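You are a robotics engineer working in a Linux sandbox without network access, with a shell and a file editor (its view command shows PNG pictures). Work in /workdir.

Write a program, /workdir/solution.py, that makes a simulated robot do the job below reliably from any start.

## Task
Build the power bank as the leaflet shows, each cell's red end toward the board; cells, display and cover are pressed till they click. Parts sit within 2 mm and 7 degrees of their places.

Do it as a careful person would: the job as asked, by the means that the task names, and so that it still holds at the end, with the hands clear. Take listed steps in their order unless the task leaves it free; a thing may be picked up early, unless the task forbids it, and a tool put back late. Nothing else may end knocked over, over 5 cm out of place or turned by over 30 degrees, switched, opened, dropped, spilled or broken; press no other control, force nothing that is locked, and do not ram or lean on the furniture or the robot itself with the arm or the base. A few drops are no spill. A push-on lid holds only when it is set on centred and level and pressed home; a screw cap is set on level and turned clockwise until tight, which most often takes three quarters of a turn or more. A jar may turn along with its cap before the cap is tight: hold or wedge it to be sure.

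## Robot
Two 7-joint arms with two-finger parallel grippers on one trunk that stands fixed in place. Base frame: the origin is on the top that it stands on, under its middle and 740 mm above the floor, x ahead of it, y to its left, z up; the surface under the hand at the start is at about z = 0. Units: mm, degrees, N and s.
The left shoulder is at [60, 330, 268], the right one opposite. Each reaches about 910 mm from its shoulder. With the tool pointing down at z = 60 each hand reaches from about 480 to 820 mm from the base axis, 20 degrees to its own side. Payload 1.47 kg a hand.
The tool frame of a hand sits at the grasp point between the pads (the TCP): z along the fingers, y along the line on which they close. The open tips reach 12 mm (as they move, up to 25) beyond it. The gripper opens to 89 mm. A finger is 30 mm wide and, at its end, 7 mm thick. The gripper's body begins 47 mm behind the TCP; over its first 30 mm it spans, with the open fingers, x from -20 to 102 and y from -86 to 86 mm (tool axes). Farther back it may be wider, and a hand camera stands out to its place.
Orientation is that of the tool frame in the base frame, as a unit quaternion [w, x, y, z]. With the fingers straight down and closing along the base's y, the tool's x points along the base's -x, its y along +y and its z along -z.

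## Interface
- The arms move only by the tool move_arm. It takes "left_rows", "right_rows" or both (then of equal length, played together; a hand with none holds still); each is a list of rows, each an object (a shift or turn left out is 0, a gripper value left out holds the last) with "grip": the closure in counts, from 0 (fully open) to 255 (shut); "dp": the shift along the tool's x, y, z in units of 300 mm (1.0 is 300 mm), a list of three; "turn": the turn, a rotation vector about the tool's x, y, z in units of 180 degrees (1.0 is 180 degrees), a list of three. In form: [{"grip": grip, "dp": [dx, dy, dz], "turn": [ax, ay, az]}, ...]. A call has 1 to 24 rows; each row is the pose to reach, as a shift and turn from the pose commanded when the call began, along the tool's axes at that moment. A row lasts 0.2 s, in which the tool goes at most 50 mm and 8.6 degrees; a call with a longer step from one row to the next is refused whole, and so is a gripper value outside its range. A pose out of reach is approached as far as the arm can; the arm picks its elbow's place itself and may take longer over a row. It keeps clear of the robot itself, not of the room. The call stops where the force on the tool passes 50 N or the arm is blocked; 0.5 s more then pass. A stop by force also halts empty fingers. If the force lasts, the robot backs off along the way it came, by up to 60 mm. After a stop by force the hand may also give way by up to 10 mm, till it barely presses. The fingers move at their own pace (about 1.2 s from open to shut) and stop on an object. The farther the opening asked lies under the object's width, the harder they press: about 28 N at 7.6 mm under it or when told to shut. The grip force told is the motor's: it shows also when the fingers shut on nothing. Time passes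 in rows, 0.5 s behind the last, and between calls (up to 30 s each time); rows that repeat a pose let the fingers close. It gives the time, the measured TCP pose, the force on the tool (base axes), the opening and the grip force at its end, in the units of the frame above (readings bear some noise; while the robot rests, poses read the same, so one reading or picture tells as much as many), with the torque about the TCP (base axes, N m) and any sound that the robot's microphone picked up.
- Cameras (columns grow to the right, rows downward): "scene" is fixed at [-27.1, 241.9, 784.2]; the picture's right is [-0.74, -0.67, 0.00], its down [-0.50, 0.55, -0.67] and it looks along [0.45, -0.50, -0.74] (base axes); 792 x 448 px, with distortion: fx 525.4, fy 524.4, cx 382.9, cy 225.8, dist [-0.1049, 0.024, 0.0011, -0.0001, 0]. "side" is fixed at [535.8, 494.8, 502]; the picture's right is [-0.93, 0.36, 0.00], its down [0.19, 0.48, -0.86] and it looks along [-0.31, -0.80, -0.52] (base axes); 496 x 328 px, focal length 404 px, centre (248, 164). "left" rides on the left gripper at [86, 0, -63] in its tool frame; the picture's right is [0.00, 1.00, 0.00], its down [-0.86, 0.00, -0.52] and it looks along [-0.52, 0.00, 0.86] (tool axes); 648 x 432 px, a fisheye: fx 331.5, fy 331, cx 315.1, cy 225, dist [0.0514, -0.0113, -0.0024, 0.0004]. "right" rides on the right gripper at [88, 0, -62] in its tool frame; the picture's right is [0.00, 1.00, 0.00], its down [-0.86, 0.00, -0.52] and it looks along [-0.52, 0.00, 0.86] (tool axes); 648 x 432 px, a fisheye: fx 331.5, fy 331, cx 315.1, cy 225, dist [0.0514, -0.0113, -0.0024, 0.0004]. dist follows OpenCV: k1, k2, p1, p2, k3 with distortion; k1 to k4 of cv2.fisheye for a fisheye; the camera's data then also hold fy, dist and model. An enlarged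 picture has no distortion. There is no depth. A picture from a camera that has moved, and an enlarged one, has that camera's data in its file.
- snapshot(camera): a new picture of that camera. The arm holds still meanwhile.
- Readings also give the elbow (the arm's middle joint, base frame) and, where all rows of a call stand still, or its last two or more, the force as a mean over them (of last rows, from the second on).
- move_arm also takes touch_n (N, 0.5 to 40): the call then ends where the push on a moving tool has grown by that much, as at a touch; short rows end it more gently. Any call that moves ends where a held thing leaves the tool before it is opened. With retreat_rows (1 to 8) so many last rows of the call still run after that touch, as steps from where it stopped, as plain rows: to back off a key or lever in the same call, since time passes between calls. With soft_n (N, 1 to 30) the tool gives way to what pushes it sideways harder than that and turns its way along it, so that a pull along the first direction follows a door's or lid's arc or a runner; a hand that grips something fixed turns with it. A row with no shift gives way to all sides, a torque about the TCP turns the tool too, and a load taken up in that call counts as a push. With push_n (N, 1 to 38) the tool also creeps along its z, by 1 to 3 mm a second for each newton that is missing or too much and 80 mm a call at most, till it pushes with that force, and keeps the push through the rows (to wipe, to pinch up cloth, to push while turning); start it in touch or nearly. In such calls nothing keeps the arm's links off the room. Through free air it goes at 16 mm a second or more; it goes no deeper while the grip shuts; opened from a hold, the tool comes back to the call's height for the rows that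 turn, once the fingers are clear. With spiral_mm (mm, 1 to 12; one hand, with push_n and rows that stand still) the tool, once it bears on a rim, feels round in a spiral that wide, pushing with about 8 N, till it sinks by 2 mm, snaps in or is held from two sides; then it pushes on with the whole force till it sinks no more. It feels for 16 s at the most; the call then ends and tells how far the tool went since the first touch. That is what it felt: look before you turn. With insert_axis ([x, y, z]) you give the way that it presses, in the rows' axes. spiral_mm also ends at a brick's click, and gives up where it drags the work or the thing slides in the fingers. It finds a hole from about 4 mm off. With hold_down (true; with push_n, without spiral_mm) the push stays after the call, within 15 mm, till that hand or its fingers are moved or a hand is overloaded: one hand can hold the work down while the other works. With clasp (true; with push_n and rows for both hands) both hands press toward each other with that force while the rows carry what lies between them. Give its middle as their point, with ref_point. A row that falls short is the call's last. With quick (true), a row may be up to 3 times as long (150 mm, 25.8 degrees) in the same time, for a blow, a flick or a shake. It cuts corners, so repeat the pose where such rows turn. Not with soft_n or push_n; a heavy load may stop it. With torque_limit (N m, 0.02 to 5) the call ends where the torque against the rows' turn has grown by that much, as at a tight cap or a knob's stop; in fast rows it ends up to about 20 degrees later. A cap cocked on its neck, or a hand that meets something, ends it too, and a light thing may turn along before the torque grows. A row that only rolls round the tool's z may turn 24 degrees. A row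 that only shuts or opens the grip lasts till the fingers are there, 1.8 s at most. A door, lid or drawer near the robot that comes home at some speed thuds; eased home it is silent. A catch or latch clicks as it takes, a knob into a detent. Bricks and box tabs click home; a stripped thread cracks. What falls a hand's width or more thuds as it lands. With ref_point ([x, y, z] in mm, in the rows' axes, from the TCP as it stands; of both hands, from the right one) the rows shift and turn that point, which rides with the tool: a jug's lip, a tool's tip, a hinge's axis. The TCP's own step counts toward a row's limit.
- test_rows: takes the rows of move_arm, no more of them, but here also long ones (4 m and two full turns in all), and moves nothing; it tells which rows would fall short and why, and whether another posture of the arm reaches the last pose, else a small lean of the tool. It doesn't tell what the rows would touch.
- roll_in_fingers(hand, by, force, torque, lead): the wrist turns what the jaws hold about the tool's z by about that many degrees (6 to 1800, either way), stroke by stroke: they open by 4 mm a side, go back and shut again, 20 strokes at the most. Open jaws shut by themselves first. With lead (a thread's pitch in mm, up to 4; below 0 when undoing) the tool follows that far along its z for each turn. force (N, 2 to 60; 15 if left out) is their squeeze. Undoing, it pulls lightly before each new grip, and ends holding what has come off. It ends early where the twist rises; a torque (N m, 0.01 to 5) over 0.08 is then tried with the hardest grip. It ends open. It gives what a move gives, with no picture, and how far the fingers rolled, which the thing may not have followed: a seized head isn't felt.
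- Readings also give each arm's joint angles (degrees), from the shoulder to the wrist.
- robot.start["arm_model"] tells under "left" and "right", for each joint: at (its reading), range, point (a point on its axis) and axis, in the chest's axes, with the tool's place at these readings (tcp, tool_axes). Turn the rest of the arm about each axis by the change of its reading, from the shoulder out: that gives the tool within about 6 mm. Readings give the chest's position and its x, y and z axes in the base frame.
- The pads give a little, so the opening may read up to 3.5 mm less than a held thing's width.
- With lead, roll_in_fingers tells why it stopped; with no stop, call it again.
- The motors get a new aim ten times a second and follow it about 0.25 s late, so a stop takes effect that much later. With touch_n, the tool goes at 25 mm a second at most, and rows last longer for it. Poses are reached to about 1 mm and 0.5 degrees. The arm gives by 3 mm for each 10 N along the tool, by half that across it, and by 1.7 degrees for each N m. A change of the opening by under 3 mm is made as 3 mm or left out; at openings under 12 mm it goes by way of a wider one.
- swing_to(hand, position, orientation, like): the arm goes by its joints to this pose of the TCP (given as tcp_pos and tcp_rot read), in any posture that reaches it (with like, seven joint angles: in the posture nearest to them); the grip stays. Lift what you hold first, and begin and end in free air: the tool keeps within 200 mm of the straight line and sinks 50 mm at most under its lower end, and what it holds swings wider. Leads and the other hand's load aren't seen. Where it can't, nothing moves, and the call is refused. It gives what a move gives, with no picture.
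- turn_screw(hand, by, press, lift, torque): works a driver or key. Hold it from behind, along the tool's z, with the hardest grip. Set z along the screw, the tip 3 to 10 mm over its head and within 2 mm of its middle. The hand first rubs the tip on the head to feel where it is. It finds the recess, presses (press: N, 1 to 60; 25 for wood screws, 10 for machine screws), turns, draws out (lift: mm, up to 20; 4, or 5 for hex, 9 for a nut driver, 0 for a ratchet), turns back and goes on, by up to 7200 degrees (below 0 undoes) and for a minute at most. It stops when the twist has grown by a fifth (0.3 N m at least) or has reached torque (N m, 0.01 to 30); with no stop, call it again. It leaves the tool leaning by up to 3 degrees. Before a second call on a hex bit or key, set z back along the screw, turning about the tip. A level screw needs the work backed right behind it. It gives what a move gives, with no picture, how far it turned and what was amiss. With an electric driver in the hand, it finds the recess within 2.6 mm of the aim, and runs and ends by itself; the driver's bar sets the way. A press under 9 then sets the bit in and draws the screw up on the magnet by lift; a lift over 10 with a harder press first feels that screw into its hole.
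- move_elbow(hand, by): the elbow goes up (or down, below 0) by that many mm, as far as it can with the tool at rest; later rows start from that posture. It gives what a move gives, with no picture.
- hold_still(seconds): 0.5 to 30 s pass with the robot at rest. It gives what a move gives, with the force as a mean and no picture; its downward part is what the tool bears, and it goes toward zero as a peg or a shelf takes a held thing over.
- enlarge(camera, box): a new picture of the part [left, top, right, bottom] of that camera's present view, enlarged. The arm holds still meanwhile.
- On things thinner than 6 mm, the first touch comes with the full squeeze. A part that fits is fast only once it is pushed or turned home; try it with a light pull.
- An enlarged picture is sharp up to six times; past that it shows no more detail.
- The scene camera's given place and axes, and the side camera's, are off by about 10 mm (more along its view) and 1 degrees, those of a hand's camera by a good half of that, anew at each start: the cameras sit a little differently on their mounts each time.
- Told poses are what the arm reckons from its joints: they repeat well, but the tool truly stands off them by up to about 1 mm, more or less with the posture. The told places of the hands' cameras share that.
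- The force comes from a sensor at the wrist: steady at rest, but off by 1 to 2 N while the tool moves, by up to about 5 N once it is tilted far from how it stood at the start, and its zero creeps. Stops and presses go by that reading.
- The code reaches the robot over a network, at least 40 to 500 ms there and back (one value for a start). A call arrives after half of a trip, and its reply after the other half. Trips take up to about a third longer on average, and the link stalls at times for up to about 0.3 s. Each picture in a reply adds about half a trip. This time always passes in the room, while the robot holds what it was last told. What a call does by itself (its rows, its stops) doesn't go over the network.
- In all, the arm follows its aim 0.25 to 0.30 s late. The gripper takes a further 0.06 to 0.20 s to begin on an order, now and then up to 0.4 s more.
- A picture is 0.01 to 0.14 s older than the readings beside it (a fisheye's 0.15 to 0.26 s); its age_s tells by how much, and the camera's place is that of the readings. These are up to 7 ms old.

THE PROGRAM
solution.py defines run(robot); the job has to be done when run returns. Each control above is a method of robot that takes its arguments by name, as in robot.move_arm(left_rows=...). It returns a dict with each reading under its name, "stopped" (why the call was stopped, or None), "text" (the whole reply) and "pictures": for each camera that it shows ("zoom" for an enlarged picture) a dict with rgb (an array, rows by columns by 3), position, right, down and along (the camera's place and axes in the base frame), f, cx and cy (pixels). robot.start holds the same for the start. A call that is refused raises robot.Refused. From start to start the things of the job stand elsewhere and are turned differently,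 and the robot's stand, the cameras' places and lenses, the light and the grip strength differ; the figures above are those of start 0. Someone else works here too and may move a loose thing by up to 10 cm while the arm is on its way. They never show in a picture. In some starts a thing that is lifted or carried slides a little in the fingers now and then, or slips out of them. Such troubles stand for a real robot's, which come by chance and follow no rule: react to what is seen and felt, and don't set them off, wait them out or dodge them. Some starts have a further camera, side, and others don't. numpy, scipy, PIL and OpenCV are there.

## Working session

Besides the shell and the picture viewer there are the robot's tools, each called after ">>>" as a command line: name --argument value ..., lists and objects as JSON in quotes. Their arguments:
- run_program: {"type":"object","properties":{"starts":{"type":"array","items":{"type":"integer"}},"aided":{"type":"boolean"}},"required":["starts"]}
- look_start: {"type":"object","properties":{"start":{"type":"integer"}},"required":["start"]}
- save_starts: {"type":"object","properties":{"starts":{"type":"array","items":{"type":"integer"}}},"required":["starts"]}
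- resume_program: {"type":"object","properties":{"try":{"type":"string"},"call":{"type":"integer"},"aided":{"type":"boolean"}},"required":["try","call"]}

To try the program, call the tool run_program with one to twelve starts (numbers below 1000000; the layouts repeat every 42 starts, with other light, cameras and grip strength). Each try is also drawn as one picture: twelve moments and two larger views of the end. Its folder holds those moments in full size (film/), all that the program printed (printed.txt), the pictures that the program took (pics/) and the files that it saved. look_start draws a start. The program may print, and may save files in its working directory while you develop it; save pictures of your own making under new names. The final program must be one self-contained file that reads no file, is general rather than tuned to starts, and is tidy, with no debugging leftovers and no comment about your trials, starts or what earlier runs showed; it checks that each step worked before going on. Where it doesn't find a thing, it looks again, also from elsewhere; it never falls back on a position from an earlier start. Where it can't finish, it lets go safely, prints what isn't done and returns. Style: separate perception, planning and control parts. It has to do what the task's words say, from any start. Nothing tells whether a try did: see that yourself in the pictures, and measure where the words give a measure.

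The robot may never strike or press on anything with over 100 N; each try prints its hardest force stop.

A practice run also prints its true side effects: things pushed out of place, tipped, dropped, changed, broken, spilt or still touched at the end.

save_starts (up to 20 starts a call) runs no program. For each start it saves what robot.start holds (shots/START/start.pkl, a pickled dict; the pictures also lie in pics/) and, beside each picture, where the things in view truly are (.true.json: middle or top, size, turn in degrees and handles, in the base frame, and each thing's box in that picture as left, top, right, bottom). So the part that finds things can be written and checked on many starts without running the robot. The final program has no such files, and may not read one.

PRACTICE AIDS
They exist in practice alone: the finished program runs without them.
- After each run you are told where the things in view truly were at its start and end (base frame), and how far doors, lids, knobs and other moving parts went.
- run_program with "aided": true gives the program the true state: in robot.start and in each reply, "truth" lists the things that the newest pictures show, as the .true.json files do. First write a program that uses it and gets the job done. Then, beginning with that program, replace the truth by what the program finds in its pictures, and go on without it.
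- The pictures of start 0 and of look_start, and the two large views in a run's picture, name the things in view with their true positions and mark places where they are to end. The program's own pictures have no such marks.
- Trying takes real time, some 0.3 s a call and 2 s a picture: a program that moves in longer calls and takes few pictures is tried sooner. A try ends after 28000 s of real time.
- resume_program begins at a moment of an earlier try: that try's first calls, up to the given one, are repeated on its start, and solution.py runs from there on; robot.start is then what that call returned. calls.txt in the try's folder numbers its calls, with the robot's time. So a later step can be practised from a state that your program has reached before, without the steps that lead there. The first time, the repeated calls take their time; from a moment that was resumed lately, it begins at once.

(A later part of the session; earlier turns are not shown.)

```bash
cd /workdir && cat src/j_task.py
```

```text
# ======================================================================== task

class Scout:
    """Finds the things with the hand camera and keeps track of where they lie."""
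    SHAPES = (CASE, COVER, CELL, BOARD, DISPLAY)
    SMALL = (BOARD, DISPLAY)
    VANTAGES = ((45, 340, 300, 0), (25, 340, 320, 45), (0, 340, 300, 0), (50, 380, 320, 35),
                (0, 340, 320, 40), (70, 330, 280, 0), (-15, 280, 280, 0))

    def __init__(self, pilot):
        self.pilot, self.hand, self.planner = pilot, pilot.hand, pilot.planner
        self.ground, self.leaflet_score = Ground(), 0.0
        self.loose = []      # the things on the bench, the case among them
        self.built = []      # the parts in the case: each shape with its place there
        self.reviews = []    # the tool poses from which troubles were looked into
        self.mirages = []    # the poses of finds that did not bear a closer look
        self.handled = set()    # the shapes of things that were reached for, and so may have fallen over

    # ---- what is known

    def known(self, *shapes):
        return [thing for thing in self.loose if thing.shape in shapes]

    @property
    def case(self):
        if not self.known(CASE):
            raise Trouble('the case is out of sight')
        return self.known(CASE)[0]

    def things(self, without=None):
        """All that lies on the bench; without the case, also without what is in it."""
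        loose = [thing for thing in self.loose if thing is not without]
        return (*loose, *(Thing(shape, case.pose @ place) for case in loose if case.shape is CASE
                          for shape, place in self.built))

    def lacking(self, shape):
        """How many things of a shape are still to be found."""
        needed = [CASE, *(part for part, _ in STEPS[len(self.built):])].count(shape)
        lies = (shape, *shape.fallen)
        return max(0, needed - len(self.known(*lies)) - (self.pilot.load.shape in lies))

    def is_taken(self, shape, place, but=None):
        """Whether a thing can't lie there, since another one does."""
        middle = apply(place, shape.middle)
        return any(distance(thing.pose, place) < 12 if thing.shape is shape
                   else CASE not in (shape, thing.shape) and thing.gap(middle) < 0 for thing in self.things(but))

    def looks(self, shape):
        """A shape as it looks by now."""
        return Case(self.built) if shape is CASE else shape

    # ---- looking from where the hand is

    def close_up(self, shape, place, margin, subject=None):
        """An enlarged picture of a thing that knows what else may hide it."""
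        view = self.hand.zoom(apply(place, shape.outline()), margin)
        if view is not None:
            others = list(self.things(subject))
            if self.pilot.held not in (None, subject):
                others.append(self.pilot.carried)
            view.blockers += [(thing.pose, *box) for thing in others for box in thing.shape.solids()]
        return view

    def refit(self, thing):
        """Measure a thing anew. Gives None if too little of it is in view; forgets it if it is gone."""
        view, looks = self.close_up(thing.shape, thing.pose, 14, thing), self.looks(thing.shape)
        if view is None or len(visible_edges(view, looks, thing.pose)[0]) < 50:
            return None
        fit = fit_lying(view, looks, thing.pose, 3, 3)
        if not fit.good(looks.evidence) and fit.good(0.45) and fit.shown < 0.6:
            return None
        if not fit.good(looks.evidence) or self.is_taken(thing.shape, fit.pose, thing):
            self.loose.remove(thing)
            return False
        thing.pose = fit.pose
        for case in self.known(CASE):
            if thing.shape is BOARD and lies_on(thing, case):
                glare = np.clip(difference(case.pose, fit.pose)[2] - Case.FLOOR, 0, Board.GLARE)
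                thing.pose = view.farther(fit.pose, glare)
        return True

    def confirm(self, thing, unseen_too=False):
        """Measure a thing anew and make sure that it is still about where it was."""
        there = self.refit(thing)
        if not (unseen_too if there is None else there):
            raise Trouble(f'the {thing.shape.name} is not seen where it was', thing)

    def refit_held(self):
        """Measure how the held part sits in the fingers; tells whether that could be made out."""
        self.hand.settle()
        self.pilot.check_hold()
        held, guess = self.pilot.held, self.pilot.carried.pose
        view = self.close_up(held.shape, guess, 10, held)
        fit = fit_held(view, held.shape, guess, int(abs(held.place[1, 1]) > 0.7))
        if fit.good(0.5):
            held.place = inverse(self.hand.pose) @ view.farther(fit.pose, -Board.SHADE * (held.shape is BOARD))
        return fit.good(0.5)

    def in_sight(self, view, points):
        """Which points lie on the bench, and not under or behind the leaflet."""
        room = self.planner.room
        seen = (box_distance(points, np.eye(4), (*BENCH[0], -99), (*BENCH[1], 99)) < 8) & (room.base_gap(points) > 0)
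        if room.leaflet:
            sheet = room.leaflet.pose @ Leaflet.SHEET, (-215, 15, -8), (215, 310, -6)
            seen &= (room.leaflet.gap(points) > -6) & ~view.hidden(points, [sheet])
        return seen

    def scan(self, tint_map, shapes, anywhere):
        """Seek the lacking things by their colours: upright before fallen, and in the open before on other things."""
        view = tint_map.view
        for shape, fallen, on_things in itertools.product(shapes, (False, True), (False, True)[:1 + anywhere]):
            def allowed(points):
                return (self.in_sight(view, points) & apart(points, self.known(shape))
                        & (apart(points, self.things()) != on_things))

            lies = shape.fallen * (shape in self.handled) if fallen else (shape,)
            if lies and self.lacking(shape):
                strayed = anywhere or shape in self.handled
                for guess, _ in tint_map.propose(lies[0], allowed, self.lacking(shape) + 2 + strayed, strayed):
                    if self.lacking(shape) and apart(guess[None, :3, 3], self.known(shape))[0]:
                        self.examine(lies, on_top(view, lies[0], guess, self.things()) if on_things else guess)

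    def examine(self, lies, guess):
        """Count a thing as found if a close-up bears out one of these shapes."""
        view, fitter = self.close_up(lies[0], guess, 18), fit_lying if self.hand.camera.calibrated else fit_roughly
        fits = {shape: fitter(view, self.looks(shape), guess, 8, shape.vagueness) for shape in lies}
        for shape, fit in sorted(fits.items(), key=lambda entry: -entry[1].quality):
            if (fit.good(shape.evidence + tilt_of(fit.pose) / 200) and fit.shown > 0.5
                    and self.in_sight(view, fit.pose[None, :3, 3])[0] and not self.is_taken(shape, fit.pose)
                    and all(distance(fit.pose, place) > 15 for place in self.mirages)):
                self.loose.append(Thing(shape, fit.pose))
                return

    def sweep(self, shapes, anywhere=False, spots=()):
        """Seek the lacking things from where the hand is; the small ones also round some spots and each other."""
        view, small = self.hand.snapshot(), [shape for shape in shapes if shape in self.SMALL]
        bench = bench_colour(view)

        def scan_round(points):
            for point in points:
                if any(map(self.lacking, small)) and view.inside(view.project(point), 30):
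                    self.scan(TintMap(self.hand.zoom([point], 105), bench), small, anywhere)

        tint_map = TintMap(view, bench)
        self.ground.add(tint_map)
        scan_round(spots)
        self.scan(tint_map, shapes, anywhere)
        if self.leaflet_score < 0.5:
            for place, score in tint_map.propose(LEAFLET, lambda points: points[:, 0] > 400, 1):
                if score > max(self.leaflet_score, 0.28):
                    self.planner.room.leaflet, self.leaflet_score = Thing(LEAFLET, place), score
        scan_round([thing.middle for thing in self.known(*self.SMALL)])

    # ---- looking from elsewhere

    def find(self, shapes, leaflet_score=0.0):
        """Go from vantage to vantage until all things of these shapes are found; gives the new finds."""
        before = list(self.loose)
        tiles = [(x, y, 5) for x in range(90, 600, 160) for y in range(-400, 180, 160)]
        for thorough, spot in itertools.product((False, True), self.VANTAGES):
            if not any(map(self.lacking, shapes)) and (thorough or self.leaflet_score >= leaflet_score):
                break
            if self.pilot.go_to_any([vantage(self.planner, *spot)], self.things()):
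                self.sweep(shapes, thorough, tiles * thorough)
        missing = [shape.name for shape in shapes if self.lacking(shape)]
        if missing:
            self.mirages.clear()
            raise Trouble('not found: ' + ', '.join(missing), weight=5)
        return [thing for thing in self.loose if thing not in before]

    def regain(self, shapes):
        """Find those things of these shapes that were lost, and look closely at each."""
        finds = self.find(shapes)
        for thing in finds:
            self.review(thing.middle)
        if any(map(self.lacking, shapes)):
            self.mirages += [thing.pose for thing in finds if thing not in self.loose]
            raise Trouble('a find does not bear a closer look')

    def fresh_looks(self, point):
        """The tool poses not yet tried from which the camera sees a point."""
        return [tool for tool in looks_at(self.planner, self.hand.mount, self.pilot.load, point, 193)
                if not any(near(tool, old, 25) for old in self.reviews)]

    def review(self, point):
        """Look at what lies round a point, from a side not yet tried, and seek there what is lacking."""
        if not self.pilot.held:
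            self.pilot.open_to(OPEN, self.things())
        point = np.r_[point[:2], 10]
        tools = sorted(self.fresh_looks(point)[:9], key=lambda tool: angle_between(tool, self.hand.pose))
        if self.pilot.go_to_any(tools, self.things()):
            self.reviews.append(self.hand.pose)
            if any(map(self.lacking, self.SHAPES)):
                self.sweep(self.SHAPES, True, [point])
            nearby = [thing for thing in self.loose if thing.gap(point) < (110 if thing.shape is CASE else 50)]
            if False in list(map(self.refit, nearby)):
                self.sweep(self.SHAPES, True, [point])

    def calibrate(self):
        """Learn how the camera sits on the hand, from views of the case from many sides."""
        case, sightings = self.case, []
        self.reviews = most_varied(self.fresh_looks(case.middle), 8)
        for tool in self.reviews:
            if self.pilot.go_to_any([tool], self.things()):
                view = self.close_up(CASE, case.pose, 20, case)
                fit = fit_roughly(view, CASE, case.pose, 20, 4)
                if fit.good(0.8):
                    case.pose = fit.pose
                    sightings.append((view, fit.pose))
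        self.loose.clear()
        place = calibrate(self.hand.camera, sightings)
        if place is None:
            raise Trouble('the views of the case disagree', weight=3)
        self.ground, self.leaflet_score, self.loose, self.reviews = Ground(), 0.0, [Thing(CASE, place)], []


class Builder:
    """Takes the leaflet's steps. Each pass does what the known state asks for, so troubles only cost a pass."""
    PLAIN_GRIP = 22.0    # a part that has no grip this plain is first laid somewhere else
    PATIENCE = 14        # troubles that one step may meet
    LEANS = (0, 10, 20, 30)

    def __init__(self, robot):
        self.hand, self.spare = Hand(robot, 'right'), Hand(robot, 'left')
        arm, self.spare_arm = Arm(robot.start, 'right'), Arm(robot.start, 'left')
        self.planner = Planner(arm, Room(arm.shoulder, self.spare_arm.shoulder))
        self.pilot = Pilot(self.hand, self.planner)
        self.scout = Scout(self.pilot)
        self.checked_case, self.failed_grips = None, []
        self.clicks, self.silent_presses = 0, 0

    def build(self):
        """Tells whether all steps were done."""
        park(self.spare, self.spare_arm)
        scout, troubles, last = self.scout, 0, None
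        while len(scout.built) < len(STEPS) and troubles <= self.PATIENCE:
            try:
                if last is not None:
                    self.recover(last)
                    last = None
                if self.advance(*self.step):
                    troubles, self.failed_grips, scout.reviews, scout.mirages = 0, [], [], []
            except Trouble as trouble:
                troubles, last = troubles + trouble.weight, trouble
                print(f'{self.step[0].name}: {trouble}')
        return len(scout.built) == len(STEPS)

    @property
    def step(self):
        """The next part's shape and its seat in the case; the display's seat follows the board."""
        shape, seat = STEPS[len(self.scout.built)]
        if shape is DISPLAY:
            off = np.clip(difference(Case.BOARD_SEAT, self.scout.built[0][1]), -Case.BOARD_ROOM, Case.BOARD_ROOM)
            seat = nudged(Case.BOARD_SEAT, off) @ Board.DISPLAY_SEAT
        return shape, seat

    def advance(self, shape, seat):
        """Do the next thing toward a step; tells whether the step is done."""
        scout = self.scout
        if not self.hand.camera.calibrated:
            scout.find([CASE])
            scout.calibrate()
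            scout.find(scout.SHAPES, 0.45)
        scout.regain([CASE] if self.pilot.held else scout.SHAPES)
        if self.pilot.held:
            if self.pilot.held.shape is shape:
                self.place(shape, seat)
            else:
                self.put_aside()
            return False
        for part in scout.known(shape):
            if (self.rests_on(part, seat) or self.raised_end(part, seat)) and self.silent_presses < 3:
                self.press_home(part, seat)
                return True
        if shape is COVER and not scout.reviews:
            scout.review(scout.case.middle)
        fallen = scout.known(*shape.fallen)
        if fallen:
            self.tip_over(fallen[0])
        else:
            self.make_case_workable()
            self.fetch(shape, seat)
        return False

    def recover(self, trouble):
        """Come clear of whatever the hand is near, and look into the trouble."""
        point = trouble.thing.middle if trouble.thing else self.hand.pose[:3, 3]
        low = self.hand.pose[2, 3] < 120
        if self.hand.pose[2, 3] < 65:
            self.pilot.back_off(CARRY if self.pilot.held else 35)
        if self.hand.camera.calibrated and (trouble.thing or low):
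            self.scout.review(point)

    def finish(self):
        """Lay down what is still held and take the hand away."""
        try:
            if self.pilot.held:
                self.put_aside()
            self.pilot.go_to_any([raised(self.planner.hub, 100), self.planner.hub], self.scout.things())
        except Trouble as trouble:
            print(trouble)

    # ---- taking

    def plan(self, thing, releases, limit, hovering=False):
        tool = self.hand.pose
        grips = [grip for grip in all_grips(thing, tool, limit) if (not hovering or near(grip.hover, tool, 25))
                 and not any(near(grip.tool, failed, 5) for failed in self.failed_grips)]
        for others in self.surroundings(thing):
            plan = plan_transfer(self.planner, self.pilot.here, thing, grips, others, releases, hovering)
            if plan:
                return plan
        return None

    def surroundings(self, thing):
        """The other things; if it lies in the case, then once more, with room for the fingers in the bays."""
        others = self.scout.things(thing)
        yield others
        if thing.shape is not CASE and lies_on(thing, self.scout.case):
            yield [Thing(HollowCase(), other.pose) if other.shape is CASE else other for other in others]

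    @contextmanager
    def trying(self, *tools):
        """Grips at these tool poses are not chosen again if there is trouble."""
        self.failed_grips += tools
        yield
        del self.failed_grips[-len(tools):]

    def take(self, thing, releases, limit=np.inf):
        """Take a thing by a grip that suits one of releases(load); tells whether there was such a grip."""
        pilot, scout = self.pilot, self.scout
        for _ in range(3):
            plan = self.plan(thing, releases, limit)
            if plan is None:
                return False
            with self.trying(plan.grip.tool):
                pilot.begin(plan.begin, scout.things())
                pilot.open_to(plan.grip.opening, scout.things())
                pilot.make(Move(plan.grip.hover, pilot.load, scout.things(), free=True))
            scout.confirm(thing)
            for other in list(scout.loose):
                if other is not thing and other.gap(apply(plan.grip.tool, (0, 0, 20))) < plan.grip.opening / 2 + 25:
                    scout.confirm(other, unseen_too=True)
            plan = self.plan(thing, releases, limit, hovering=True)
            if plan:
                break
        else:
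            raise Trouble(f'no grip of the {thing.shape.name} bears a closer look', thing)
        scout.handled.add(thing.shape)
        with self.trying(plan.grip.tool, plan.grip.tool @ pose(rotation=rot('z', 180))):
            pilot.close_on(thing, plan.grip)
        scout.loose.remove(thing)
        pilot.back_off(CARRY)
        return True

    def fetch(self, shape, seat):
        """Take a part for its seat; an awkward one is laid in the open first."""
        def take_any(limit):
            return any(self.take(part, lambda load: self.seat_releases(load, seat, part), limit)
                       for part in self.choices(shape, seat))

        self.clicks, self.silent_presses = self.hand.clicks, 0
        if take_any(self.PLAIN_GRIP):
            return
        moved = any(map(self.move_away, self.choices(shape, seat)))
        if not ((moved and take_any(self.PLAIN_GRIP)) or take_any(np.inf)):
            self.make_room([*self.choices(shape, seat), Thing(shape, self.scout.case.pose @ seat)], 'take')

    def choices(self, shape, seat):
        """The parts for a seat, the nearest first; but if some lie on the case, only those."""
        case = self.scout.case
        parts = sorted(self.scout.known(shape), key=lambda part: distance(part.pose, case.pose @ seat))
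        return [part for part in parts if lies_on(part, case)] or parts

    def make_room(self, parts, purpose):
        """With no way to any of these parts, lay a thing elsewhere that hems one of them in, or shove the part."""
        self.failed_grips.clear()
        for part, thing in sorted(itertools.product(parts, self.scout.loose), key=lambda pair: spacing(*pair)):
            if spacing(part, thing) < 25 and apart(part.middle[None], [thing])[0] and self.move_away(thing):
                raise Trouble(f'the {thing.shape.name} was in the way', part)
        for part in parts:
            if part in self.scout.loose:
                self.shove(part)
        raise Trouble(f'there is no way to {purpose} the {parts[0].shape.name}', parts[0], 3)

    def shove(self, part):
        """Move a part that the fingers can't get round with their shut tips, if there is a way to."""
        pilot, hand, scout = self.pilot, self.hand, self.scout
        for shift, tools in itertools.islice(shoves(self.planner, part, list(self.surroundings(part))[-1]), 4):
            pilot.open_to(0, scout.things())
            if pilot.go_to_any([raised(tool, 20) for tool in tools], scout.things()):
                pilot.feel_to(raised(hand.pose, -23), 4.0, 1.5)
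                pilot.feel_to(shifted(hand.pose, shift), 12.0)
                part.pose = shifted(part.pose, shift * (1, 1, 0))
                raise Trouble(f'the {part.shape.name} was out of reach of a grip and was shoved', part)

    # ---- laying things elsewhere

    def spare_places(self, thing):
        return free_places(self.planner, thing, self.scout.things(thing), self.scout.ground)

    def take_for(self, thing, places):
        return self.take(thing, lambda load: set_down_poses(load, places, 1.2))

    def shift(self, thing, places):
        """Lay a thing at one of the places; tells whether there was a way to take it."""
        if not self.take_for(thing, places):
            return False
        self.lay_down(places)
        return True

    def move_away(self, thing):
        """Lay a thing in the open; the case, where the hand can work at it."""
        places = self.spare_places(thing)
        if thing.shape is CASE:
            places = list(itertools.islice((place for place in places[:60] if workable(self.planner, place, 0)), 6))
        return self.shift(thing, places)

    def put_aside(self):
        self.lay_down(self.spare_places(self.pilot.carried))

    def lay_down(self, places):
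        thing = self.set_down(places)
        self.scout.loose.append(thing)
        self.scout.confirm(thing)

    def set_down(self, places):
        """Lower the held thing at one of the places until it touches, and let go."""
        pilot, scout = self.pilot, self.scout
        if pilot.held.shape in scout.SHAPES:
            scout.refit_held()
        for tools in (set_down_poses(pilot.held, places, -9)[:400], as_held(self.hand.pose, pilot.carried, places)):
            stops = self.planner.in_reach([raised(tool, 30) for tool in tools], pilot.held)
            if pilot.go_to_any(stops[:24], scout.things()):
                break
        else:
            raise Trouble(f'there is no place for the {pilot.held.shape.name}')
        pilot.feel_to(raised(self.hand.pose, -35), 4.0)
        return pilot.let_go()

    def tip_over(self, part):
        """Turn a fallen part onto its next face. If the hand can't lean so far there, first lay it where it can."""
        def tipped(places):
            return [place @ tip for place in places for tip in part.shape.tipped()]

        def handy(place):
            return self.plan(Thing(part.shape, place), lambda load: set_down_poses(load, tipped([place]), 1.2), np.inf)

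        places, name = self.spare_places(part), part.shape.name
        if self.take_for(part, tipped(places)):
            raise Trouble(f'the {name} lay on a wrong face and was tipped over', self.set_down(tipped(places)))
        outward = [place for place in places if abs(wrap(yaw_of(place) - self.planner.bearing(place[:3, 3]))) < 25]
        if self.shift(part, list(itertools.islice(filter(handy, outward[::4][:20]), 5))):
            raise Trouble(f'the {name} lies on a wrong face')
        self.make_room([part], 'turn')

    def make_case_workable(self):
        """Lay the case elsewhere if the hand has no room to work at it."""
        case = self.scout.case
        if self.checked_case is None or distance(self.checked_case, case.pose) > 10:
            if not any(workable(self.planner, case.pose, lean) for lean in (0, self.LEANS[-1])):
                self.move_away(case)
            self.checked_case = self.scout.case.pose

    # ---- building in

    def seat_releases(self, load, seat, part=None):
        return seat_releases(self.planner, load, self.scout.case.pose @ seat, self.scout.things(part))

    def place(self, shape, seat):
        """Bring the held part over its seat, line it up by sight, lower it and let go."""
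        pilot, scout = self.pilot, self.scout
        if not any(self.lower(shape, seat) for _ in range(3)):
            self.begin_anew(f'the {shape.name} does not go down into its seat')
        part = pilot.let_go()
        scout.loose.append(part)
        if shape is not COVER:
            scout.confirm(scout.case)
        part.pose = scout.case.pose @ raised(seat, shape.proud)
        scout.confirm(part)
        if not self.rests_on(part, seat):
            raise Trouble(f'the {shape.name} lies askew', part)

    def lower(self, shape, seat):
        """One attempt to lower the held part onto its seat; tells whether it got there."""
        pilot, scout = self.pilot, self.scout
        # The cover would hide the case, so it stops beside it for the look.
        asides = np.outer((72, -72) if shape is COVER else (0,), scout.case.pose[:3, 1])
        stops = [raised(shifted(tool, aside), CARRY) for tool in self.seat_releases(pilot.held, seat)
                 for aside in asides]
        if not pilot.go_to_any(stops, scout.things()):
            self.begin_anew(f'there is no way to the seat of the {shape.name}')
        self.look_at_held()
        scout.confirm(scout.case)
        pilot.make(Move(raised(self.release(seat), 8), pilot.held, scout.things(), free=shape is COVER))
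        self.look_at_held()
        if shape is not COVER:
            scout.confirm(scout.case)
        release = self.release(seat)
        pilot.slide(raised(release, 4), 3.0)
        return pilot.feel_to(raised(release, -0.3), 4.0, 1.5) < shape.play[2]

    def begin_anew(self, reason):
        """Lay the held part aside, so that it can be taken in a better way."""
        self.put_aside()
        raise Trouble(reason, self.scout.case)

    def look_at_held(self):
        if not self.scout.refit_held():
            self.begin_anew(f'the {self.pilot.held.shape.name} does not sit in the fingers as it should')

    def release(self, seat):
        releases = self.seat_releases(self.pilot.held, seat)
        if not releases:
            self.begin_anew('the fingers have no room at the seat')
        return min(releases, key=lambda tool: angle_between(tool, self.hand.pose))

    def rests_on(self, part, seat):
        off = difference(self.scout.case.pose @ seat, part.pose)
        off[2] -= np.clip(off[2], 0, part.shape.proud)
        return np.all(np.abs(off) <= part.shape.play)

    def raised_end(self, part, seat):
        """Which end of a cell (1 or -1, else 0) stands up over its bay while the other one is down in it."""
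        x, y, z, _, pitch, yaw = difference(self.scout.case.pose @ seat, part.pose)
        tilted_in_bay = part.shape is CELL and max(abs(x), 2 * abs(y), abs(yaw)) < 4 and z < 9.5
        return -np.sign(pitch) if tilted_in_bay and 5.5 < abs(pitch) < 14 else 0

    def press_home(self, part, seat):
        """Press a resting part with the shut finger tips until it clicks, and count it as built in."""
        scout, shape, end = self.scout, part.shape, self.raised_end(part, seat)
        found_home = self.silent_presses and difference(scout.case.pose @ seat, part.pose)[2] < shape.proud / 3
        if shape.presses and (end or not found_home):
            self.press(part if end else Thing(shape, scout.case.pose @ raised(seat, shape.proud)), end)
            if self.hand.clicks == self.clicks:
                self.silent_presses += 1
                raise Trouble(f'the {shape.name} did not click', part)
        self.clicks, self.silent_presses = self.hand.clicks, 0
        scout.loose.remove(part)
        scout.built.append((shape, inverse(scout.case.pose) @ part.pose if shape is BOARD else seat))

    def press(self, part, end):
        """Press down on a part, harder each time, until there is a click; on a raised end, also toward the other."""
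        pilot, hand, shape = self.pilot, self.hand, part.shape
        spot = flat_pose(*apply(part.pose, (20 * end, 0, shape.high[2])), yaw_of(part.pose)) if end else part.face
        way = -end * spot[:3, 0] - (0, 0, 1)
        hand.set_width(0)
        if not any(pilot.go_to_any([raised(tool, 12) for tool in press_poses(spot, hand.pose, lean)],
                                   self.scout.things()) for lean in self.LEANS):
            raise Trouble(f'there is no way to press the {shape.name}', part, 3)
        touching = raised(hand.pose, -12)
        for force in shape.presses:
            pilot.slide(shifted(touching, -3 * way), 5.0)
            pilot.feel_to(shifted(touching, (3 + shape.proud + 0.35 * force) * way), force, 1.5)
            if hand.clicks > self.clicks:
                break
        pilot.slide(raised(touching, 12), 8.0)


def run(robot):
    builder = Builder(robot)
    try:
        done = builder.build()
    finally:
        builder.finish()
    left = [shape.name for shape, _ in STEPS[len(builder.scout.built):]]
    print('The power bank is built.' if done else 'Not built in: ' + ', '.join(left))
```

```bash
cd /workdir && cat src/i_hand.py && cat dev.py && cat tmp/dev_u.py
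```

```text
# ======================================================================== control

class Trouble(Exception):
    """Something didn't go as planned; the step begins again with a fresh look, at the thing if one is named."""

    def __init__(self, message, thing=None, weight=1):
        super().__init__(message)
        self.thing, self.weight = thing, weight


class NoWay(Trouble):
    def __init__(self):
        super().__init__('there is no clear way')


class Hand:
    """One hand with its camera: its last readings, its moves and its pictures."""

    def __init__(self, robot, side):
        self.robot, self.side = robot, side
        self.camera, self.clicks, self.settled = Camera(), 0, True
        self._read(robot.start)
        self.lens = View(robot.snapshot(camera=side)['pictures'][side], self.camera)
        self.mount = inverse(self.pose) @ self.lens.told

    def _read(self, reply):
        w, x, y, z = reply[self.side + '_tcp_rot']
        self.pose = pose(reply[self.side + '_tcp_pos'], Rotation.from_quat((x, y, z, w)).as_matrix())
        self.angles = np.array(reply[self.side + '_joint angles'], float)
        self.force = np.array(reply[self.side + '_wrist_force'], float)
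        self.width, self.stopped = reply[self.side + '_width'], reply['stopped']
        self.clicks += any(word in str(reply.get('heard')) for word in ('snap', 'click'))

    def _call(self, control, **arguments):
        self.settled = False
        try:
            self._read(control(**arguments))
        except self.robot.Refused as refusal:
            raise Trouble(f'the robot refused a move: {refusal}') from None

    def _rows(self, rows, **options):
        self._call(self.robot.move_arm, **{self.side + '_rows': rows}, **options)

    def run(self, path, **options):
        """Go along tool poses that begin at the present one; tells whether nothing stopped the hand."""
        for first in range(1, len(path), 24):
            goals = path[first:first + 24]
            steps = [difference(self.pose, goal) for goal in goals]
            self._rows([{'dp': (step[:3] / 300).tolist(), 'turn': (step[3:] / 180).tolist()} for step in steps],
                       **options)
            if self.stopped or distance(self.pose, goals[-1]) > 8 or angle_between(self.pose, goals[-1]) > 4:
                return False
        return True

    def set_width(self, width):
        self._rows([{'grip': int(np.clip(round(255 * (1 - width / OPEN)), 0, 255))}])

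    def swing(self, tool, angles):
        x, y, z, w = Rotation.from_matrix(tool[:3, :3]).as_quat().tolist()
        self._call(self.robot.swing_to, hand=self.side, position=tool[:3, 3].tolist(),
                   orientation=[w, x, y, z], like=angles.tolist())

    def settle(self):
        if not self.settled:
            self._call(self.robot.hold_still, seconds=0.5)
            self.settled = True

    def _view(self, picture):
        view, half, tip = View(picture, self.camera), self.width / 2, tip_reach(self.width)
        for sign in (-1, 1):
            for inner, outer, low, high in ((1.2, 13, -40, tip + 1), (1.2, 36, -60, tip - 30)):
                ys = sorted((sign * (half + inner), sign * (half + outer)))
                view.blockers.append((self.pose, (-16.5, ys[0], low), (16.5, ys[1], high)))
        view.blockers.append((self.pose, (-21, -60, -120), (21, 60, -44)))
        return view

    def snapshot(self):
        self.settle()
        return self._view(self.robot.snapshot(camera=self.side)['pictures'][self.side])

    def zoom(self, points, margin=6.0):
        """An enlarged picture round some points, which has 'margin' mm to spare; None if they're out of view."""
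        self.settle()
        eye = nudged(self.pose @ self.mount, self.camera.error)
        pixels = self.lens.project(points, eye)
        spare = margin * self.lens.focal[0] / np.linalg.norm(np.mean(points, axis=0) - eye[:3, 3])
        low, high = np.maximum(pixels.min(axis=0) - spare, 0), np.minimum(pixels.max(axis=0) + spare, self.lens.size)
        if np.any(high - low < 8):
            return None
        size = np.minimum(max(108, *(high - low)), self.lens.size)
        corner = np.clip((low + high - size) / 2, 0, self.lens.size - size)
        box = np.r_[corner, corner + size].tolist()
        return self._view(self.robot.enlarge(camera=self.side, box=box)['pictures']['zoom'])


def park(hand, arm):
    """Raise the hand that isn't needed and swing it out to its own side."""
    begin = course_of(hand.pose)
    away = begin[:2] - arm.shoulder[:2]
    bearing, goal = np.degrees(np.arctan2(away[1], away[0])), 25.0
    courses = [begin, np.r_[begin[:2] - 40 * unit(away), max(begin[2], 380), begin[3:]]]
    for share in (0.33, 0.67, 1):
        turn = share * (goal - bearing)
        radius = (1 - share) * (np.linalg.norm(away) - 40) + share * 330
        place = arm.shoulder + rot('z', bearing + turn) @ (radius, 0, 0)
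        courses.append(np.r_[place[:2], 400, begin[3] + turn, 0, 0])
    return hand.run(path_through(courses))


class Pilot:
    """Moves the working hand along planned ways and knows what it holds."""
    PIECE = 10     # rows after which the arm's posture is checked
    SLACK = 5.0    # how much of the planner's margins may be used up on the way

    def __init__(self, hand, planner):
        self.hand, self.planner = hand, planner
        self.held = None

    @property
    def load(self):
        return self.held or Load(self.hand.width)

    @property
    def carried(self):
        return Thing(self.held.shape, self.hand.pose @ self.held.place)

    @property
    def here(self):
        return Beginning(self.hand.angles, self.hand.pose)

    def make(self, move):
        """Make a move piece by piece, and plan anew if the arm takes a posture from which the rest isn't clear."""
        path = None
        for _ in range(40):
            if path is None or not self.is_clear(path, move.things):
                path = self.path_for(move)
            self.follow(path[:self.PIECE + 1])
            path = path[self.PIECE:]
            if len(path) < 2:
                return
        raise NoWay()

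    def is_clear(self, path, things=()):
        return self.planner.first_clear(self.hand.angles, [path], self.load, things, self.SLACK) is not None

    def path_for(self, move):
        """A clear path for a move; a cornered elbow is swung free first."""
        hand, planner = self.hand, self.planner
        for _ in range(2):
            for slack in (0, self.SLACK):
                found = planner.path_for(hand.angles, hand.pose, move, slack)
                if found:
                    return found[0]
            way_out = move.free and planner.way_out(self.here, move, self.SLACK)
            if not way_out:
                break
            hand.swing(way_out.tool, way_out.angles)
            self.check_hold()
        raise NoWay()

    def follow(self, path):
        arrived = self.hand.run(path)
        self.check_hold()
        if not arrived:
            raise Trouble(self.hand.stopped or 'the arm fell short')

    def slide(self, goal, stride):
        path = straight_path(self.hand.pose, goal, stride)
        if not self.is_clear(path):
            raise NoWay()
        self.follow(path)

    def begin(self, begin, things):
        """Take up a posture. The arm leaves out a small change of it, so that goes by way of another one."""
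        hand = self.hand
        if begin.swing:
            try:
                self.make(Move(raised(begin.tool, 50), self.load, things, free=True))
            except NoWay:
                self.make(Move(begin.tool, self.load, things, free=True))
            if np.abs(hand.angles - begin.angles).max() < 20:
                hand.swing(hand.pose, max(self.planner.hub_postures[:3], key=lambda to: abs(to[2] - hand.angles[2])))
            hand.swing(begin.tool, begin.angles)
            self.check_hold()

    def go_to_any(self, goals, things):
        """Go through free air to the first of these tool poses that can be reached; tells whether one could."""
        moves = [Move(goal, self.load, things, free=True) for goal in goals]
        for _ in range(3):
            found = self.planner.first_possible(self.here, moves)
            if found is None:
                break
            begin, index = found
            try:
                self.begin(begin, things)
                self.make(moves.pop(index))
                return True
            except NoWay:
                continue
        return False

    def open_to(self, width, things):
        """Move the empty fingers; where they have no room for that, over the middle of the bench."""
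        if abs(self.hand.width - width) > 1.5:
            if self.planner.hand_margins(self.hand.pose, Load(width), things)[0].min() < -1:
                self.make(Move(self.planner.hub, self.load, things, free=True))
            self.hand.set_width(width)

    def feel_to(self, goal, force, stride=2.0):
        """Go straight toward a pose until something is touched; tells how many mm are left."""
        self.hand.run(straight_path(self.hand.pose, goal, stride), touch_n=force)
        self.check_hold()
        return distance(self.hand.pose, goal) if self.hand.stopped else 0.0

    def back_off(self, length=45.0):
        """Draw the hand back as far as the arm has room: along the fingers if it is empty, else straight up."""
        tool = self.hand.pose
        path = straight_path(tool, raised(tool, length) if self.held else nudged(tool, (0, 0, -length, 0, 0, 0)), 8.0)
        while len(path) > 1 and not self.is_clear(path):
            path = path[:-1]
        self.follow(path)

    def holds(self, width):
        return -3.5 < self.hand.width - width < 2.0

    def close_on(self, thing, grip):
        """From near the hover pose: go down round the thing and shut the fingers on it."""
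        hand = self.hand
        if abs(hand.width - grip.opening) > 1.5:
            hand.set_width(grip.opening)
        self.follow(path_through(courses_through(hand.pose, *map(grip.back, APPROACH)), 12.0))
        if self.feel_to(grip.tool, 4.0, 2.5) > 2.5:
            raise Trouble(f'the fingers met something on the way to the {thing.shape.name}', thing)
        reached = hand.pose
        hand.set_width(grip.hold.width - 9)
        if not self.holds(grip.hold.width):
            shut = hand.width
            hand.set_width(grip.opening)
            raise Trouble(f'the fingers shut at {shut:.0f} mm, not on the {thing.shape.name}', thing)
        short = difference(reached, grip.tool)[:3] * (1, 0, 1)
        self.held = Load(grip.hold.width, thing.shape, shifted(grip.place, short))

    def check_hold(self):
        if self.held and not self.holds(self.held.width):
            lost, self.held = self.carried, None
            raise Trouble(f'the {lost.shape.name} slipped out of the fingers', lost)

    def let_go(self):
        """Open the fingers a little and draw them back; gives the thing as it was left."""
        thing = self.carried
        self.hand.set_width(release_width(self.held.width))
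        self.held = None
        self.back_off()
        return thing


# ---- development logging
import pickle, time, traceback, sys
np.set_printoptions(precision=1, suppress=True, linewidth=200)
LOG, FITS, CALLS = open('log.txt', 'w'), [], [0, -1]
def log(*a): print(*a, file=LOG, flush=True)
def ps(p): return '(%.1f %.1f %.1f | %.1f %.1f %.1f)' % (*p[:3, 3], *Rotation.from_matrix(p[:3, :3]).as_euler('xyz', degrees=True))
_print = print
def print(*a, **k):
    _print(*a, **k)
    if not k: _print('!!', *a, file=LOG, flush=True)
class Spy:
    def __init__(s, r): s.r, s.start, s.Refused = r, r.start, r.Refused
    def __getattr__(s, n):
        def f(**k):
            CALLS[0] += 1; CALLS[1] += n in ('snapshot', 'enlarge')
            r = getattr(s.r, n)(**k)
            if n in ('move_arm', 'swing_to', 'hold_still'):
                rows = k.get('right_rows') or []
                log('  #%d %s' % (CALLS[0], n), len(rows), {a: b for a, b in k.items() if a.endswith('_n')}, 'grip %s' % rows[0]['grip'] if rows and 'grip' in rows[0] else '',
                    np.array(r['right_tcp_pos']), 'w', r['right_width'], 'F', np.array(r['right_wrist_force']), r.get('heard') or '', (r['stopped'] or '')[:75].replace('(right hand): the force on the tool changed by as much as was asked','TOUCH')[:60], np.round(r['right_joint angles']).astype(int) if len(rows) > 8 or n == 'swing_to' else '', k.get('like', '') and np.round(k['like']))
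            return r
        return f
SCOUT, _si = [], Scout.__init__
def _init(s, p): _si(s, p); SCOUT.append(s)
Scout.__init__ = _init
_hv = Hand._view
def _view(self, picture):
    v = _hv(self, picture); v.call, v.tool, v.width = CALLS[1], self.pose, self.width
    v.meta = {k: x for k, x in picture.items() if k != 'rgb'}
    if v.model: log('  snapshot p%d' % v.call, ps(self.pose))
    return v
Hand._view = _view
_locate = locate
def locate(view, shape, guess, span, turn, spread=None, axis=2):
    f = _locate(view, shape, guess, span, turn, spread, axis); who = sys._getframe(1).f_code.co_name; who = sys._getframe(3).f_code.co_name if who == 'plainest' else who
    if view is not None:
        FITS.append(dict(content=[(s.name, p) for s, p in SCOUT[0].built], call=view.call, meta=view.meta, tool=view.tool, width=view.width, error=view.camera.error.copy(), blockers=view.blockers, shape=shape.name, variant2=(*Board.fallen, *Display.fallen, shape).index(shape),
                         guess=guess, span=span, turn=turn, spread=spread, axis=axis, pose=f.pose, q=f.quality, n=f.count, who=who))
    log('  fit p%s %s %s span %d q %.2f n %d' % (getattr(view, 'call', None), who, shape.name, span, f.quality, f.count), ps(f.pose), 'd', difference(guess, f.pose))
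    return f
_cal = calibrate
def calibrate(camera, sightings):
    r = _cal(camera, sightings); log('calibrated', len(sightings), np.round(camera.error, 2).tolist(), r is not None and ps(r)); return r
def traced(cls, name, show=lambda s, a, r: ''):
    f = getattr(cls, name)
    def g(s, *a, **k):
        t = time.process_time(); log('>', name, *[x.name if isinstance(x, Shape) else x.shape.name + ps(x.pose) for x in a if isinstance(x, (Shape, Thing))])
        r = f(s, *a, **k); log('<', name, '%.1fs' % (time.process_time() - t), show(s, a, r)); return r
    setattr(cls, name, g)
traced(Builder, 'plan', lambda s, a, r: r and 'cost %.0f open %.1f swing %s %s' % (r.grip.cost, r.grip.opening, r.begin.swing, ps(r.grip.tool)))
for n in ('fetch', 'place', 'press_home', 'lay_down', 'shift'): traced(Builder, n)
traced(Scout, 'review')
traced(Scout, 'sweep', lambda s, a, r: 'leaflet %.2f %s' % (s.leaflet_score, s.planner.room.leaflet and ps(s.planner.room.leaflet.pose)))
_ro = Builder.rests_on
def rests_on(s, part, seat):
    r = _ro(s, part, seat); d = difference(s.scout.case.pose @ seat, part.pose)
    if np.linalg.norm(d[:3]) < 20: log('rests_on', part.shape.name, d, r)
    return r
Builder.rests_on = rests_on
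_run = run
def run(robot):
    try: _run(Spy(robot))
    except Exception: print(traceback.format_exc()[-1500:])
    finally: pickle.dump(FITS, open('fits.pkl', 'wb')); _print('calls', CALLS[0], 'pictures', CALLS[1] + 1, 'cpu %.0f' % time.process_time())


# ---- experiment: shoves
class Done(Exception): pass
_adv = Builder.advance
def attempt(s, part):
    before = part.pose.copy(); n = len(s.scout.known(part.shape))
    try: s.shove(part); print('no shove')
    except Trouble as t:
        s.recover(t)
        if len(s.scout.known(part.shape)) < n: s.scout.regain([part.shape])
        after = min(s.scout.known(part.shape), key=lambda c: distance(c.pose, before))
        print(part.shape.name, t, 'wanted', LAST[0].round(), 'moved', (after.pose[:3, 3] - before[:3, 3]).round(), 'turned %.0f' % wrap(yaw_of(after.pose) - yaw_of(before))); s.scout.reviews = []
        return after
LAST, _shoves = [None], shoves
def advance(s, shape, seat):
    global shoves
    scout = s.scout
    scout.find([CASE]); scout.calibrate(); scout.find(scout.SHAPES, 0.45)
    def logged(*a):
        for x in _shoves(*a): LAST[0] = x[0]; yield x
    shoves = logged
    far = max(scout.known(CELL), key=lambda c: c.pose[0, 3] - c.pose[1, 3])
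    attempt(s, far)
    for part, lean, roll in ((min(scout.known(CELL), key=lambda c: abs(c.pose[0, 3] - 400) + abs(c.pose[1, 3] + 100)), 0, 0), (None, 40, 0), (None, 20, 25)):
        part = part or last
        def top(planner, thing, others):
            way = thing.pose[:3, 0] * np.sign(300 - thing.pose[0, 3] + 1e-3) * np.sign(thing.pose[0, 0])
            tools = pose(apply(thing.pose, (0, 0, 10.2))) @ np.array(tip_poses(flat_pose(0, 0, 0, yaw_of(thing.pose)), {(lean, roll), (-lean, -roll)}))
            tools = tools[planner.hand_margins(tools, Load(0), (thing, *others))[0].min(axis=1) >= 0]
            LAST[0] = 30 * way - (0, 0, 3); yield LAST[0], planner.in_reach(tools, Load(0))
        shoves = top
        last = attempt(s, part) or part
    raise Done()
Builder.advance = advance
_run2 = run
def run(robot):
    global traceback
    _tb = traceback
    class traceback:
        format_exc = staticmethod(lambda: 'done' if isinstance(sys.exc_info()[1], Done) else _tb.format_exc())
    _run2(robot)
```

```bash
cd /workdir && ls runs | tail -5 && grep -n -E "TOUCH|^!!" runs/061_start101/log.txt | cut -c1-200 | tail -30; grep -n -B3 -A3 "^!! cell" runs/061_start17/log.txt | cut -c1-170 | grep -v fit | tail -20;  grep -n "touch_n" runs/061_start17/log.txt | cut -c1-170
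```

```text
060_start105
060_start106
060_start107
061_start101
061_start17
119:!! cell the cell was out of reach of a grip and was shoved wanted [-35.   6.   0.] moved [-22.  11.  -0.] turned -33
140:!! cell the cell was out of reach of a grip and was shoved wanted [-28. -12.  -4.] moved [-1. -1. -1.] turned -0
167:!! cell the cell was out of reach of a grip and was shoved wanted [-28. -12.  -3.] moved [-1.  1. -1.] turned 0
190:!! cell the cell was out of reach of a grip and was shoved wanted [-28. -12.  -3.] moved [-7. 13.  1.] turned 8
192:!! done
121-  #81 move_arm 10 {}  [ 456.4 -179.    82.5] w 0.0 F [-0.1 -0.7  0. ]   [-39  10  62 139 -23  37  47] 
--
139-< review 1.2s 
140:!! cell the cell was out of reach of a grip and was shoved wanted [-28. -12.  -5.] moved [-2. -1. -1.] turned -0
141-  #92 move_arm 1 {} grip 255 [404.8 -80.8 111.5] w 0.0 F [-0.3 -0.1  0.1]    
142-  #93 move_arm 10 {}  [410.7 -76.5 102.9] w 0.0 F [-0.1 -0.2  0. ]   [-14   0  50 143  -4  29  75] 
143-  #94 move_arm 10 {}  [416.1 -70.7  93.8] w 0.0 F [-0.1 -0.3  0.3]   [-12   0  48 149 -16  14  18] 
--
165-< sweep 0.5s leaflet 0.70 (599.0 -141.5 0.0 | 0.0 0.0 -91.4)
166-< review 1.9s 
167:!! cell the cell was out of reach of a grip and was shoved wanted [-28. -12.  -3.] moved [-1.  0.  0.] turned 0
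168-  #109 move_arm 1 {} grip 255 [393.3 -69.2 112.4] w 0.0 F [-0.2 -0.2  0.3]    
169-  #110 move_arm 10 {}  [414.2 -58.8  91.7] w 0.0 F [-0.1  0.   0.1]   [ -81  -54   98  117 -118  -52   60] 
170-  #111 move_arm 9 {}  [433.7 -51.   72.2] w 0.0 F [0.  0.3 0.2]   [ -71  -65   92  127 -100  -44  112] 
--
187-< sweep 0.5s leaflet 0.70 (599.0 -141.5 0.0 | 0.0 0.0 -91.4)
188-< review 1.6s 
189:!! cell the cell was out of reach of a grip and was shoved wanted [-28. -12.  -3.] moved [-10.  18.   1.] turned 19
190-  #121 move_arm 5 {}  [334.9 -49.7 200.4] w 88.8 F [-0.2  0.   0.5]    
191-!! done
99:  #67 move_arm 16 {'touch_n': 4.0}  [ 572.8 -410.7   31.9] w 0.0 F [0.1 0.  0.1]   [-124  -48  112  131  108   47  129] 
100:  #68 move_arm 18 {'touch_n': 12.0}  [ 538.  -404.1   31.9] w 0.0 F [ 0.1 -0.1  0.3]   [-119  -45  110  138  110   46  125] 
124:  #84 move_arm 16 {'touch_n': 4.0}  [434.8 -56.3  45.7] w 0.0 F [ 0.  -0.1  0. ]   [ -5  22  41 129 -24  36 150] 
125:  #85 move_arm 16 {'touch_n': 12.0}  [410.8 -67.3  44.5] w 0.0 F [3.9 0.9 7.4]   [ -8  18  44 135 -23  33 150] 
147:  #98 move_arm 16 {'touch_n': 4.0}  [430.1 -58.6  48.5] w 0.0 F [ 0.  -0.1  0.2]   [  -8   16   41  141 -134   19  -43] 
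148:  #99 move_arm 16 {'touch_n': 12.0}  [404.7 -69.3  48.3] w 0.0 F [1.9 1.5 7.3]   [  -9   11   44  146 -138   20  -37] 
171:  #112 move_arm 16 {'touch_n': 4.0}  [434.  -50.1  48.9] w 0.0 F [0.1 0.  0.2]   [-72 -65  96 128 -96 -41 109] 
172:  #113 move_arm 16 {'touch_n': 12.0}  [408.6 -61.6  50.2] w 0.0 F [ 2.8  0.7 10. ]   [-66 -63  94 135 -94 -39 107] 
```

```bash
cd /workdir && grep -n -B12 -A8 -i "force on\|passed\|50 N" runs/060_start103/log.txt | grep -v "  fit" | cut -c1-190 | head -60
```

```text
159-  #104 move_arm 2 {}  [266.2 -59.7  51. ] w 24.0 F [0.  0.6 0.7]    
160-  #105 hold_still 0 {}  [266.1 -59.8  50.9] w 24.0 F [0.2 0.5 0.6]    
166-  #108 move_arm 2 {}  [266.  -59.8  47.6] w 24.0 F [0.2 0.3 0.3]    
167:  #109 move_arm 4 {'touch_n': 4.0}  [266.9 -59.7  43.4] w 24.0 F [0.4 0.6 1.4]  stopped in row 4 (right hand): the force on the tool changed  
168-  #110 move_arm 1 {} grip 173 [266.9 -59.7  43.3] w 28.8 F [0.4 0.7 0.5]    
169-  #111 move_arm 6 {}  [267.2 -60.2  88.3] w 28.8 F [ 0.1  0.5 -0.3]    
170-  #112 hold_still 0 {}  [267.1 -60.2  88. ] w 28.8 F [ 0.3  0.7 -0.2]    
174-rests_on display [-0.1  0.4  1.2  0.  -0.  -0.1] True
175-< place 2.0s 
176-rests_on display [-0.1  0.4  1.2  0.  -0.  -0.1] True
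177-> press_home display(267.5 -59.8 16.3 | -0.1 -0.0 -88.0)
178-  #115 move_arm 1 {} grip 255 [267.1 -60.2  88. ] w 0.0 F [ 0.   0.5 -0.3]    
179-  #116 move_arm 1 {}  [267.7 -59.9  61.2] w 0.0 F [0.9 0.6 0.5]    
180-  #117 move_arm 2 {}  [267.  -59.5  51.7] w 0.0 F [-0.1  0.3  0.4]    
181:  #118 move_arm 8 {'touch_n': 14}  [268.1 -59.   46.7] w 0.0 F [0.  0.3 1.5] snap stopped in row 8 (right hand): the force on the tool passed   
182-  #119 move_arm 2 {}  [267.7 -59.9  61.4] w 0.0 F [0.  1.2 0.2]    
183-< press_home 0.7s 
184-> fetch cell
185-> plan cell(224.8 -157.9 14.1 | 0.0 -0.0 91.3)
186-< plan 2.0s cost 10 open 23.8 swing True (224.7 -149.9 34.5 | 180.0 0.0 -88.7)
187-  #120 move_arm 7 {}  [335.1 -50.8 149.7] w 0.0 F [-0.1  0.9  1.3]    
188-  #121 swing_to 0 {}  [334.9 -50.4 100.1] w 0.0 F [0.1 1.  0.2]   [ 30  -3  16 144   2  39  -1] [ 30.  -3.  15. 143.   1.  39.  -1.]
189-  #122 move_arm 1 {} grip 187 [335.3 -50.1 100.2] w 24.0 F [0.  0.5 0.5]    
--
238-  #147 hold_still 0 {}  [257.2 -99.6  87.6] w 23.2 F [0.3 0.4 0.4]    
243-rests_on cell [-0.3 -0.1  7.6  0.   0.  -0.4] True
244-< place 3.7s 
245-rests_on cell [-0.3 -0.1  7.6  0.   0.  -0.4] True
246-> press_home cell(257.5 -104.9 22.2 | -0.2 -0.0 -88.2)
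247-  #150 move_arm 1 {} grip 255 [257.2 -99.6  87.6] w 0.0 F [0.3 0.5 0.4]    
248-  #151 move_arm 1 {}  [ 257.5 -105.    68. ] w 0.0 F [0.6 1.1 0.6]    
249-  #152 move_arm 2 {}  [ 257.6 -105.3   58.6] w 0.0 F [0.4 0.7 0.3]    
250:  #153 move_arm 13 {'touch_n': 15}  [ 258.9 -104.4   47. ] w 0.0 F [0.  0.4 2. ] snap stopped in row 13 (right hand): the force on the tool change [ 46 -10   2 163   1  27 -45] 
251-  #154 move_arm 3 {}  [ 256.  -104.8   67.9] w 0.0 F [0.4 0.4 0.1]    
252-< press_home 0.5s 
253-> fetch cell
254-> plan cell(200.1 -282.1 9.8 | -0.0 -0.0 -105.5)
255-< plan 0.8s cost 18 open 29.4 swing False (201.0 -279.0 32.4 | -180.0 30.0 74.5)
256-  #155 move_arm 1 {} grip 171 [ 256.1 -104.9   67.7] w 28.8 F [0.5 0.3 0.2]    
257-  #156 move_arm 6 {}  [ 208.1 -253.2   79.9] w 28.8 F [0.4 0.7 0.5]    
258-  #157 hold_still 0 {}  [ 208.2 -252.7   79.8] w 28.8 F [0.7 0.7 0.7]    
--
267-< fetch 1.4s 
268-> place cell
269-  #163 move_arm 8 {}  [ 283.6 -100.3   72.3] w 18.0 F [0.4 0.7 0.2]    
270-  #164 hold_still 0 {}  [ 283.5 -100.4   72.2] w 18.0 F [0.3 0.5 0.2]    
282-  #167 move_arm 2 {}  [ 282.5 -100.8   58.3] w 18.0 F [-0.2  0.6 -0.1]    
283-  #168 hold_still 0 {}  [ 282.5 -101.    58.4] w 18.0 F [0.3 0.6 0.1]    
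--
299-  #175 hold_still 0 {}  [287.5 -78.1  88.5] w 23.2 F [0.3 0.4 0.3]    
304-rests_on cell [-1.5 -0.4  8.   0.  -1.8 -0. ] True
305-< place 3.9s 
306-rests_on cell [-1.5 -0.4  8.   0.  -1.8 -0. ] True
307-> press_home cell(279.6 -102.6 22.4 | -0.3 -1.8 -87.9)
308-  #178 move_arm 1 {} grip 255 [287.5 -78.1  88.6] w 0.0 F [0.2 0.6 0.2]    
309-  #179 move_arm 5 {}  [ 280.6 -103.9   67.7] w 0.0 F [0.3 0.8 0. ]    
310-  #180 move_arm 2 {}  [ 280.2 -104.    57.9] w 0.0 F [0.4 0.3 0.2]    
311:  #181 move_arm 12 {'touch_n': 15}  [ 281.5 -103.7   47.1] w 0.0 F [0.5 0.9 0.7] snap stopped in row 12 (right hand): the force on the tool change [ 36  -7  10 160   3  27 -48] 
312-  #182 move_arm 3 {}  [ 279.3 -104.9   67.1] w 0.0 F [0.7 0.7 0.4]    
313-< press_home 0.6s 
```

```bash
cd /workdir && ls runs/060_start103/ && cat runs/060_start103/printed.txt | head; grep -n "^118\|^ *118" runs/060_start103/calls.txt | cut -c1-600; grep -l "force on the tool passed" runs/0[3-6]*/log.txt; grep -h "force on the tool passed" runs/0[3-6]*/log.txt | cut -c1-160
```

```text
calls.txt
film
film.png
fits.pkl
log.txt
pics
printed.txt
solution.py
The power bank is built.
calls 281 pictures 73 cpu 59
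118:118 164.8 s move_arm
runs/060_start103/log.txt
  #118 move_arm 8 {'touch_n': 14}  [268.1 -59.   46.7] w 0.0 F [0.  0.3 1.5] snap stopped in row 8 (right hand): the force on the tool passed   
```

```bash
cd /workdir && grep -h "touch_n': 14" runs/0[4-6]*/log.txt | cut -c1-150 | awk '{print}' | grep -c snap;  grep -h "touch_n': 14" runs/0[4-6]*/log.txt | grep -vc snap; grep -n "presses" src/*.py
```

```text
47
11
src/b_parts.py:137:    presses = ()    # the forces with which it is pressed home, one after the other
src/b_parts.py:350:    proud, level, drop, presses, twin = 1.2, 7.0, 3.0, (14, 22, 30), flat_pose(0, 18, 0, 180)
src/b_parts.py:375:    spread, play, presses = (6, 6, 4, 0.01, 4, 10), (3.5, 3.5, 3.6, 180, 7, 6), (15, 23, 32)
src/b_parts.py:413:    play, presses, vagueness = (1.8, 1.8, 3.0, 4, 2, 1.5), (24, 32, 40), 4
src/j_task.py:232:        self.clicks, self.silent_presses = 0, 0
src/j_task.py:274:            if (self.rests_on(part, seat) or self.raised_end(part, seat)) and self.silent_presses < 3:
src/j_task.py:364:        self.clicks, self.silent_presses = self.hand.clicks, 0
src/j_task.py:534:        found_home = self.silent_presses and difference(scout.case.pose @ seat, part.pose)[2] < shape.proud / 3
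src/j_task.py:535:        if shape.presses and (end or not found_home):
src/j_task.py:538:                self.silent_presses += 1
src/j_task.py:540:        self.clicks, self.silent_presses = self.hand.clicks, 0
src/j_task.py:554:        for force in shape.presses:
```

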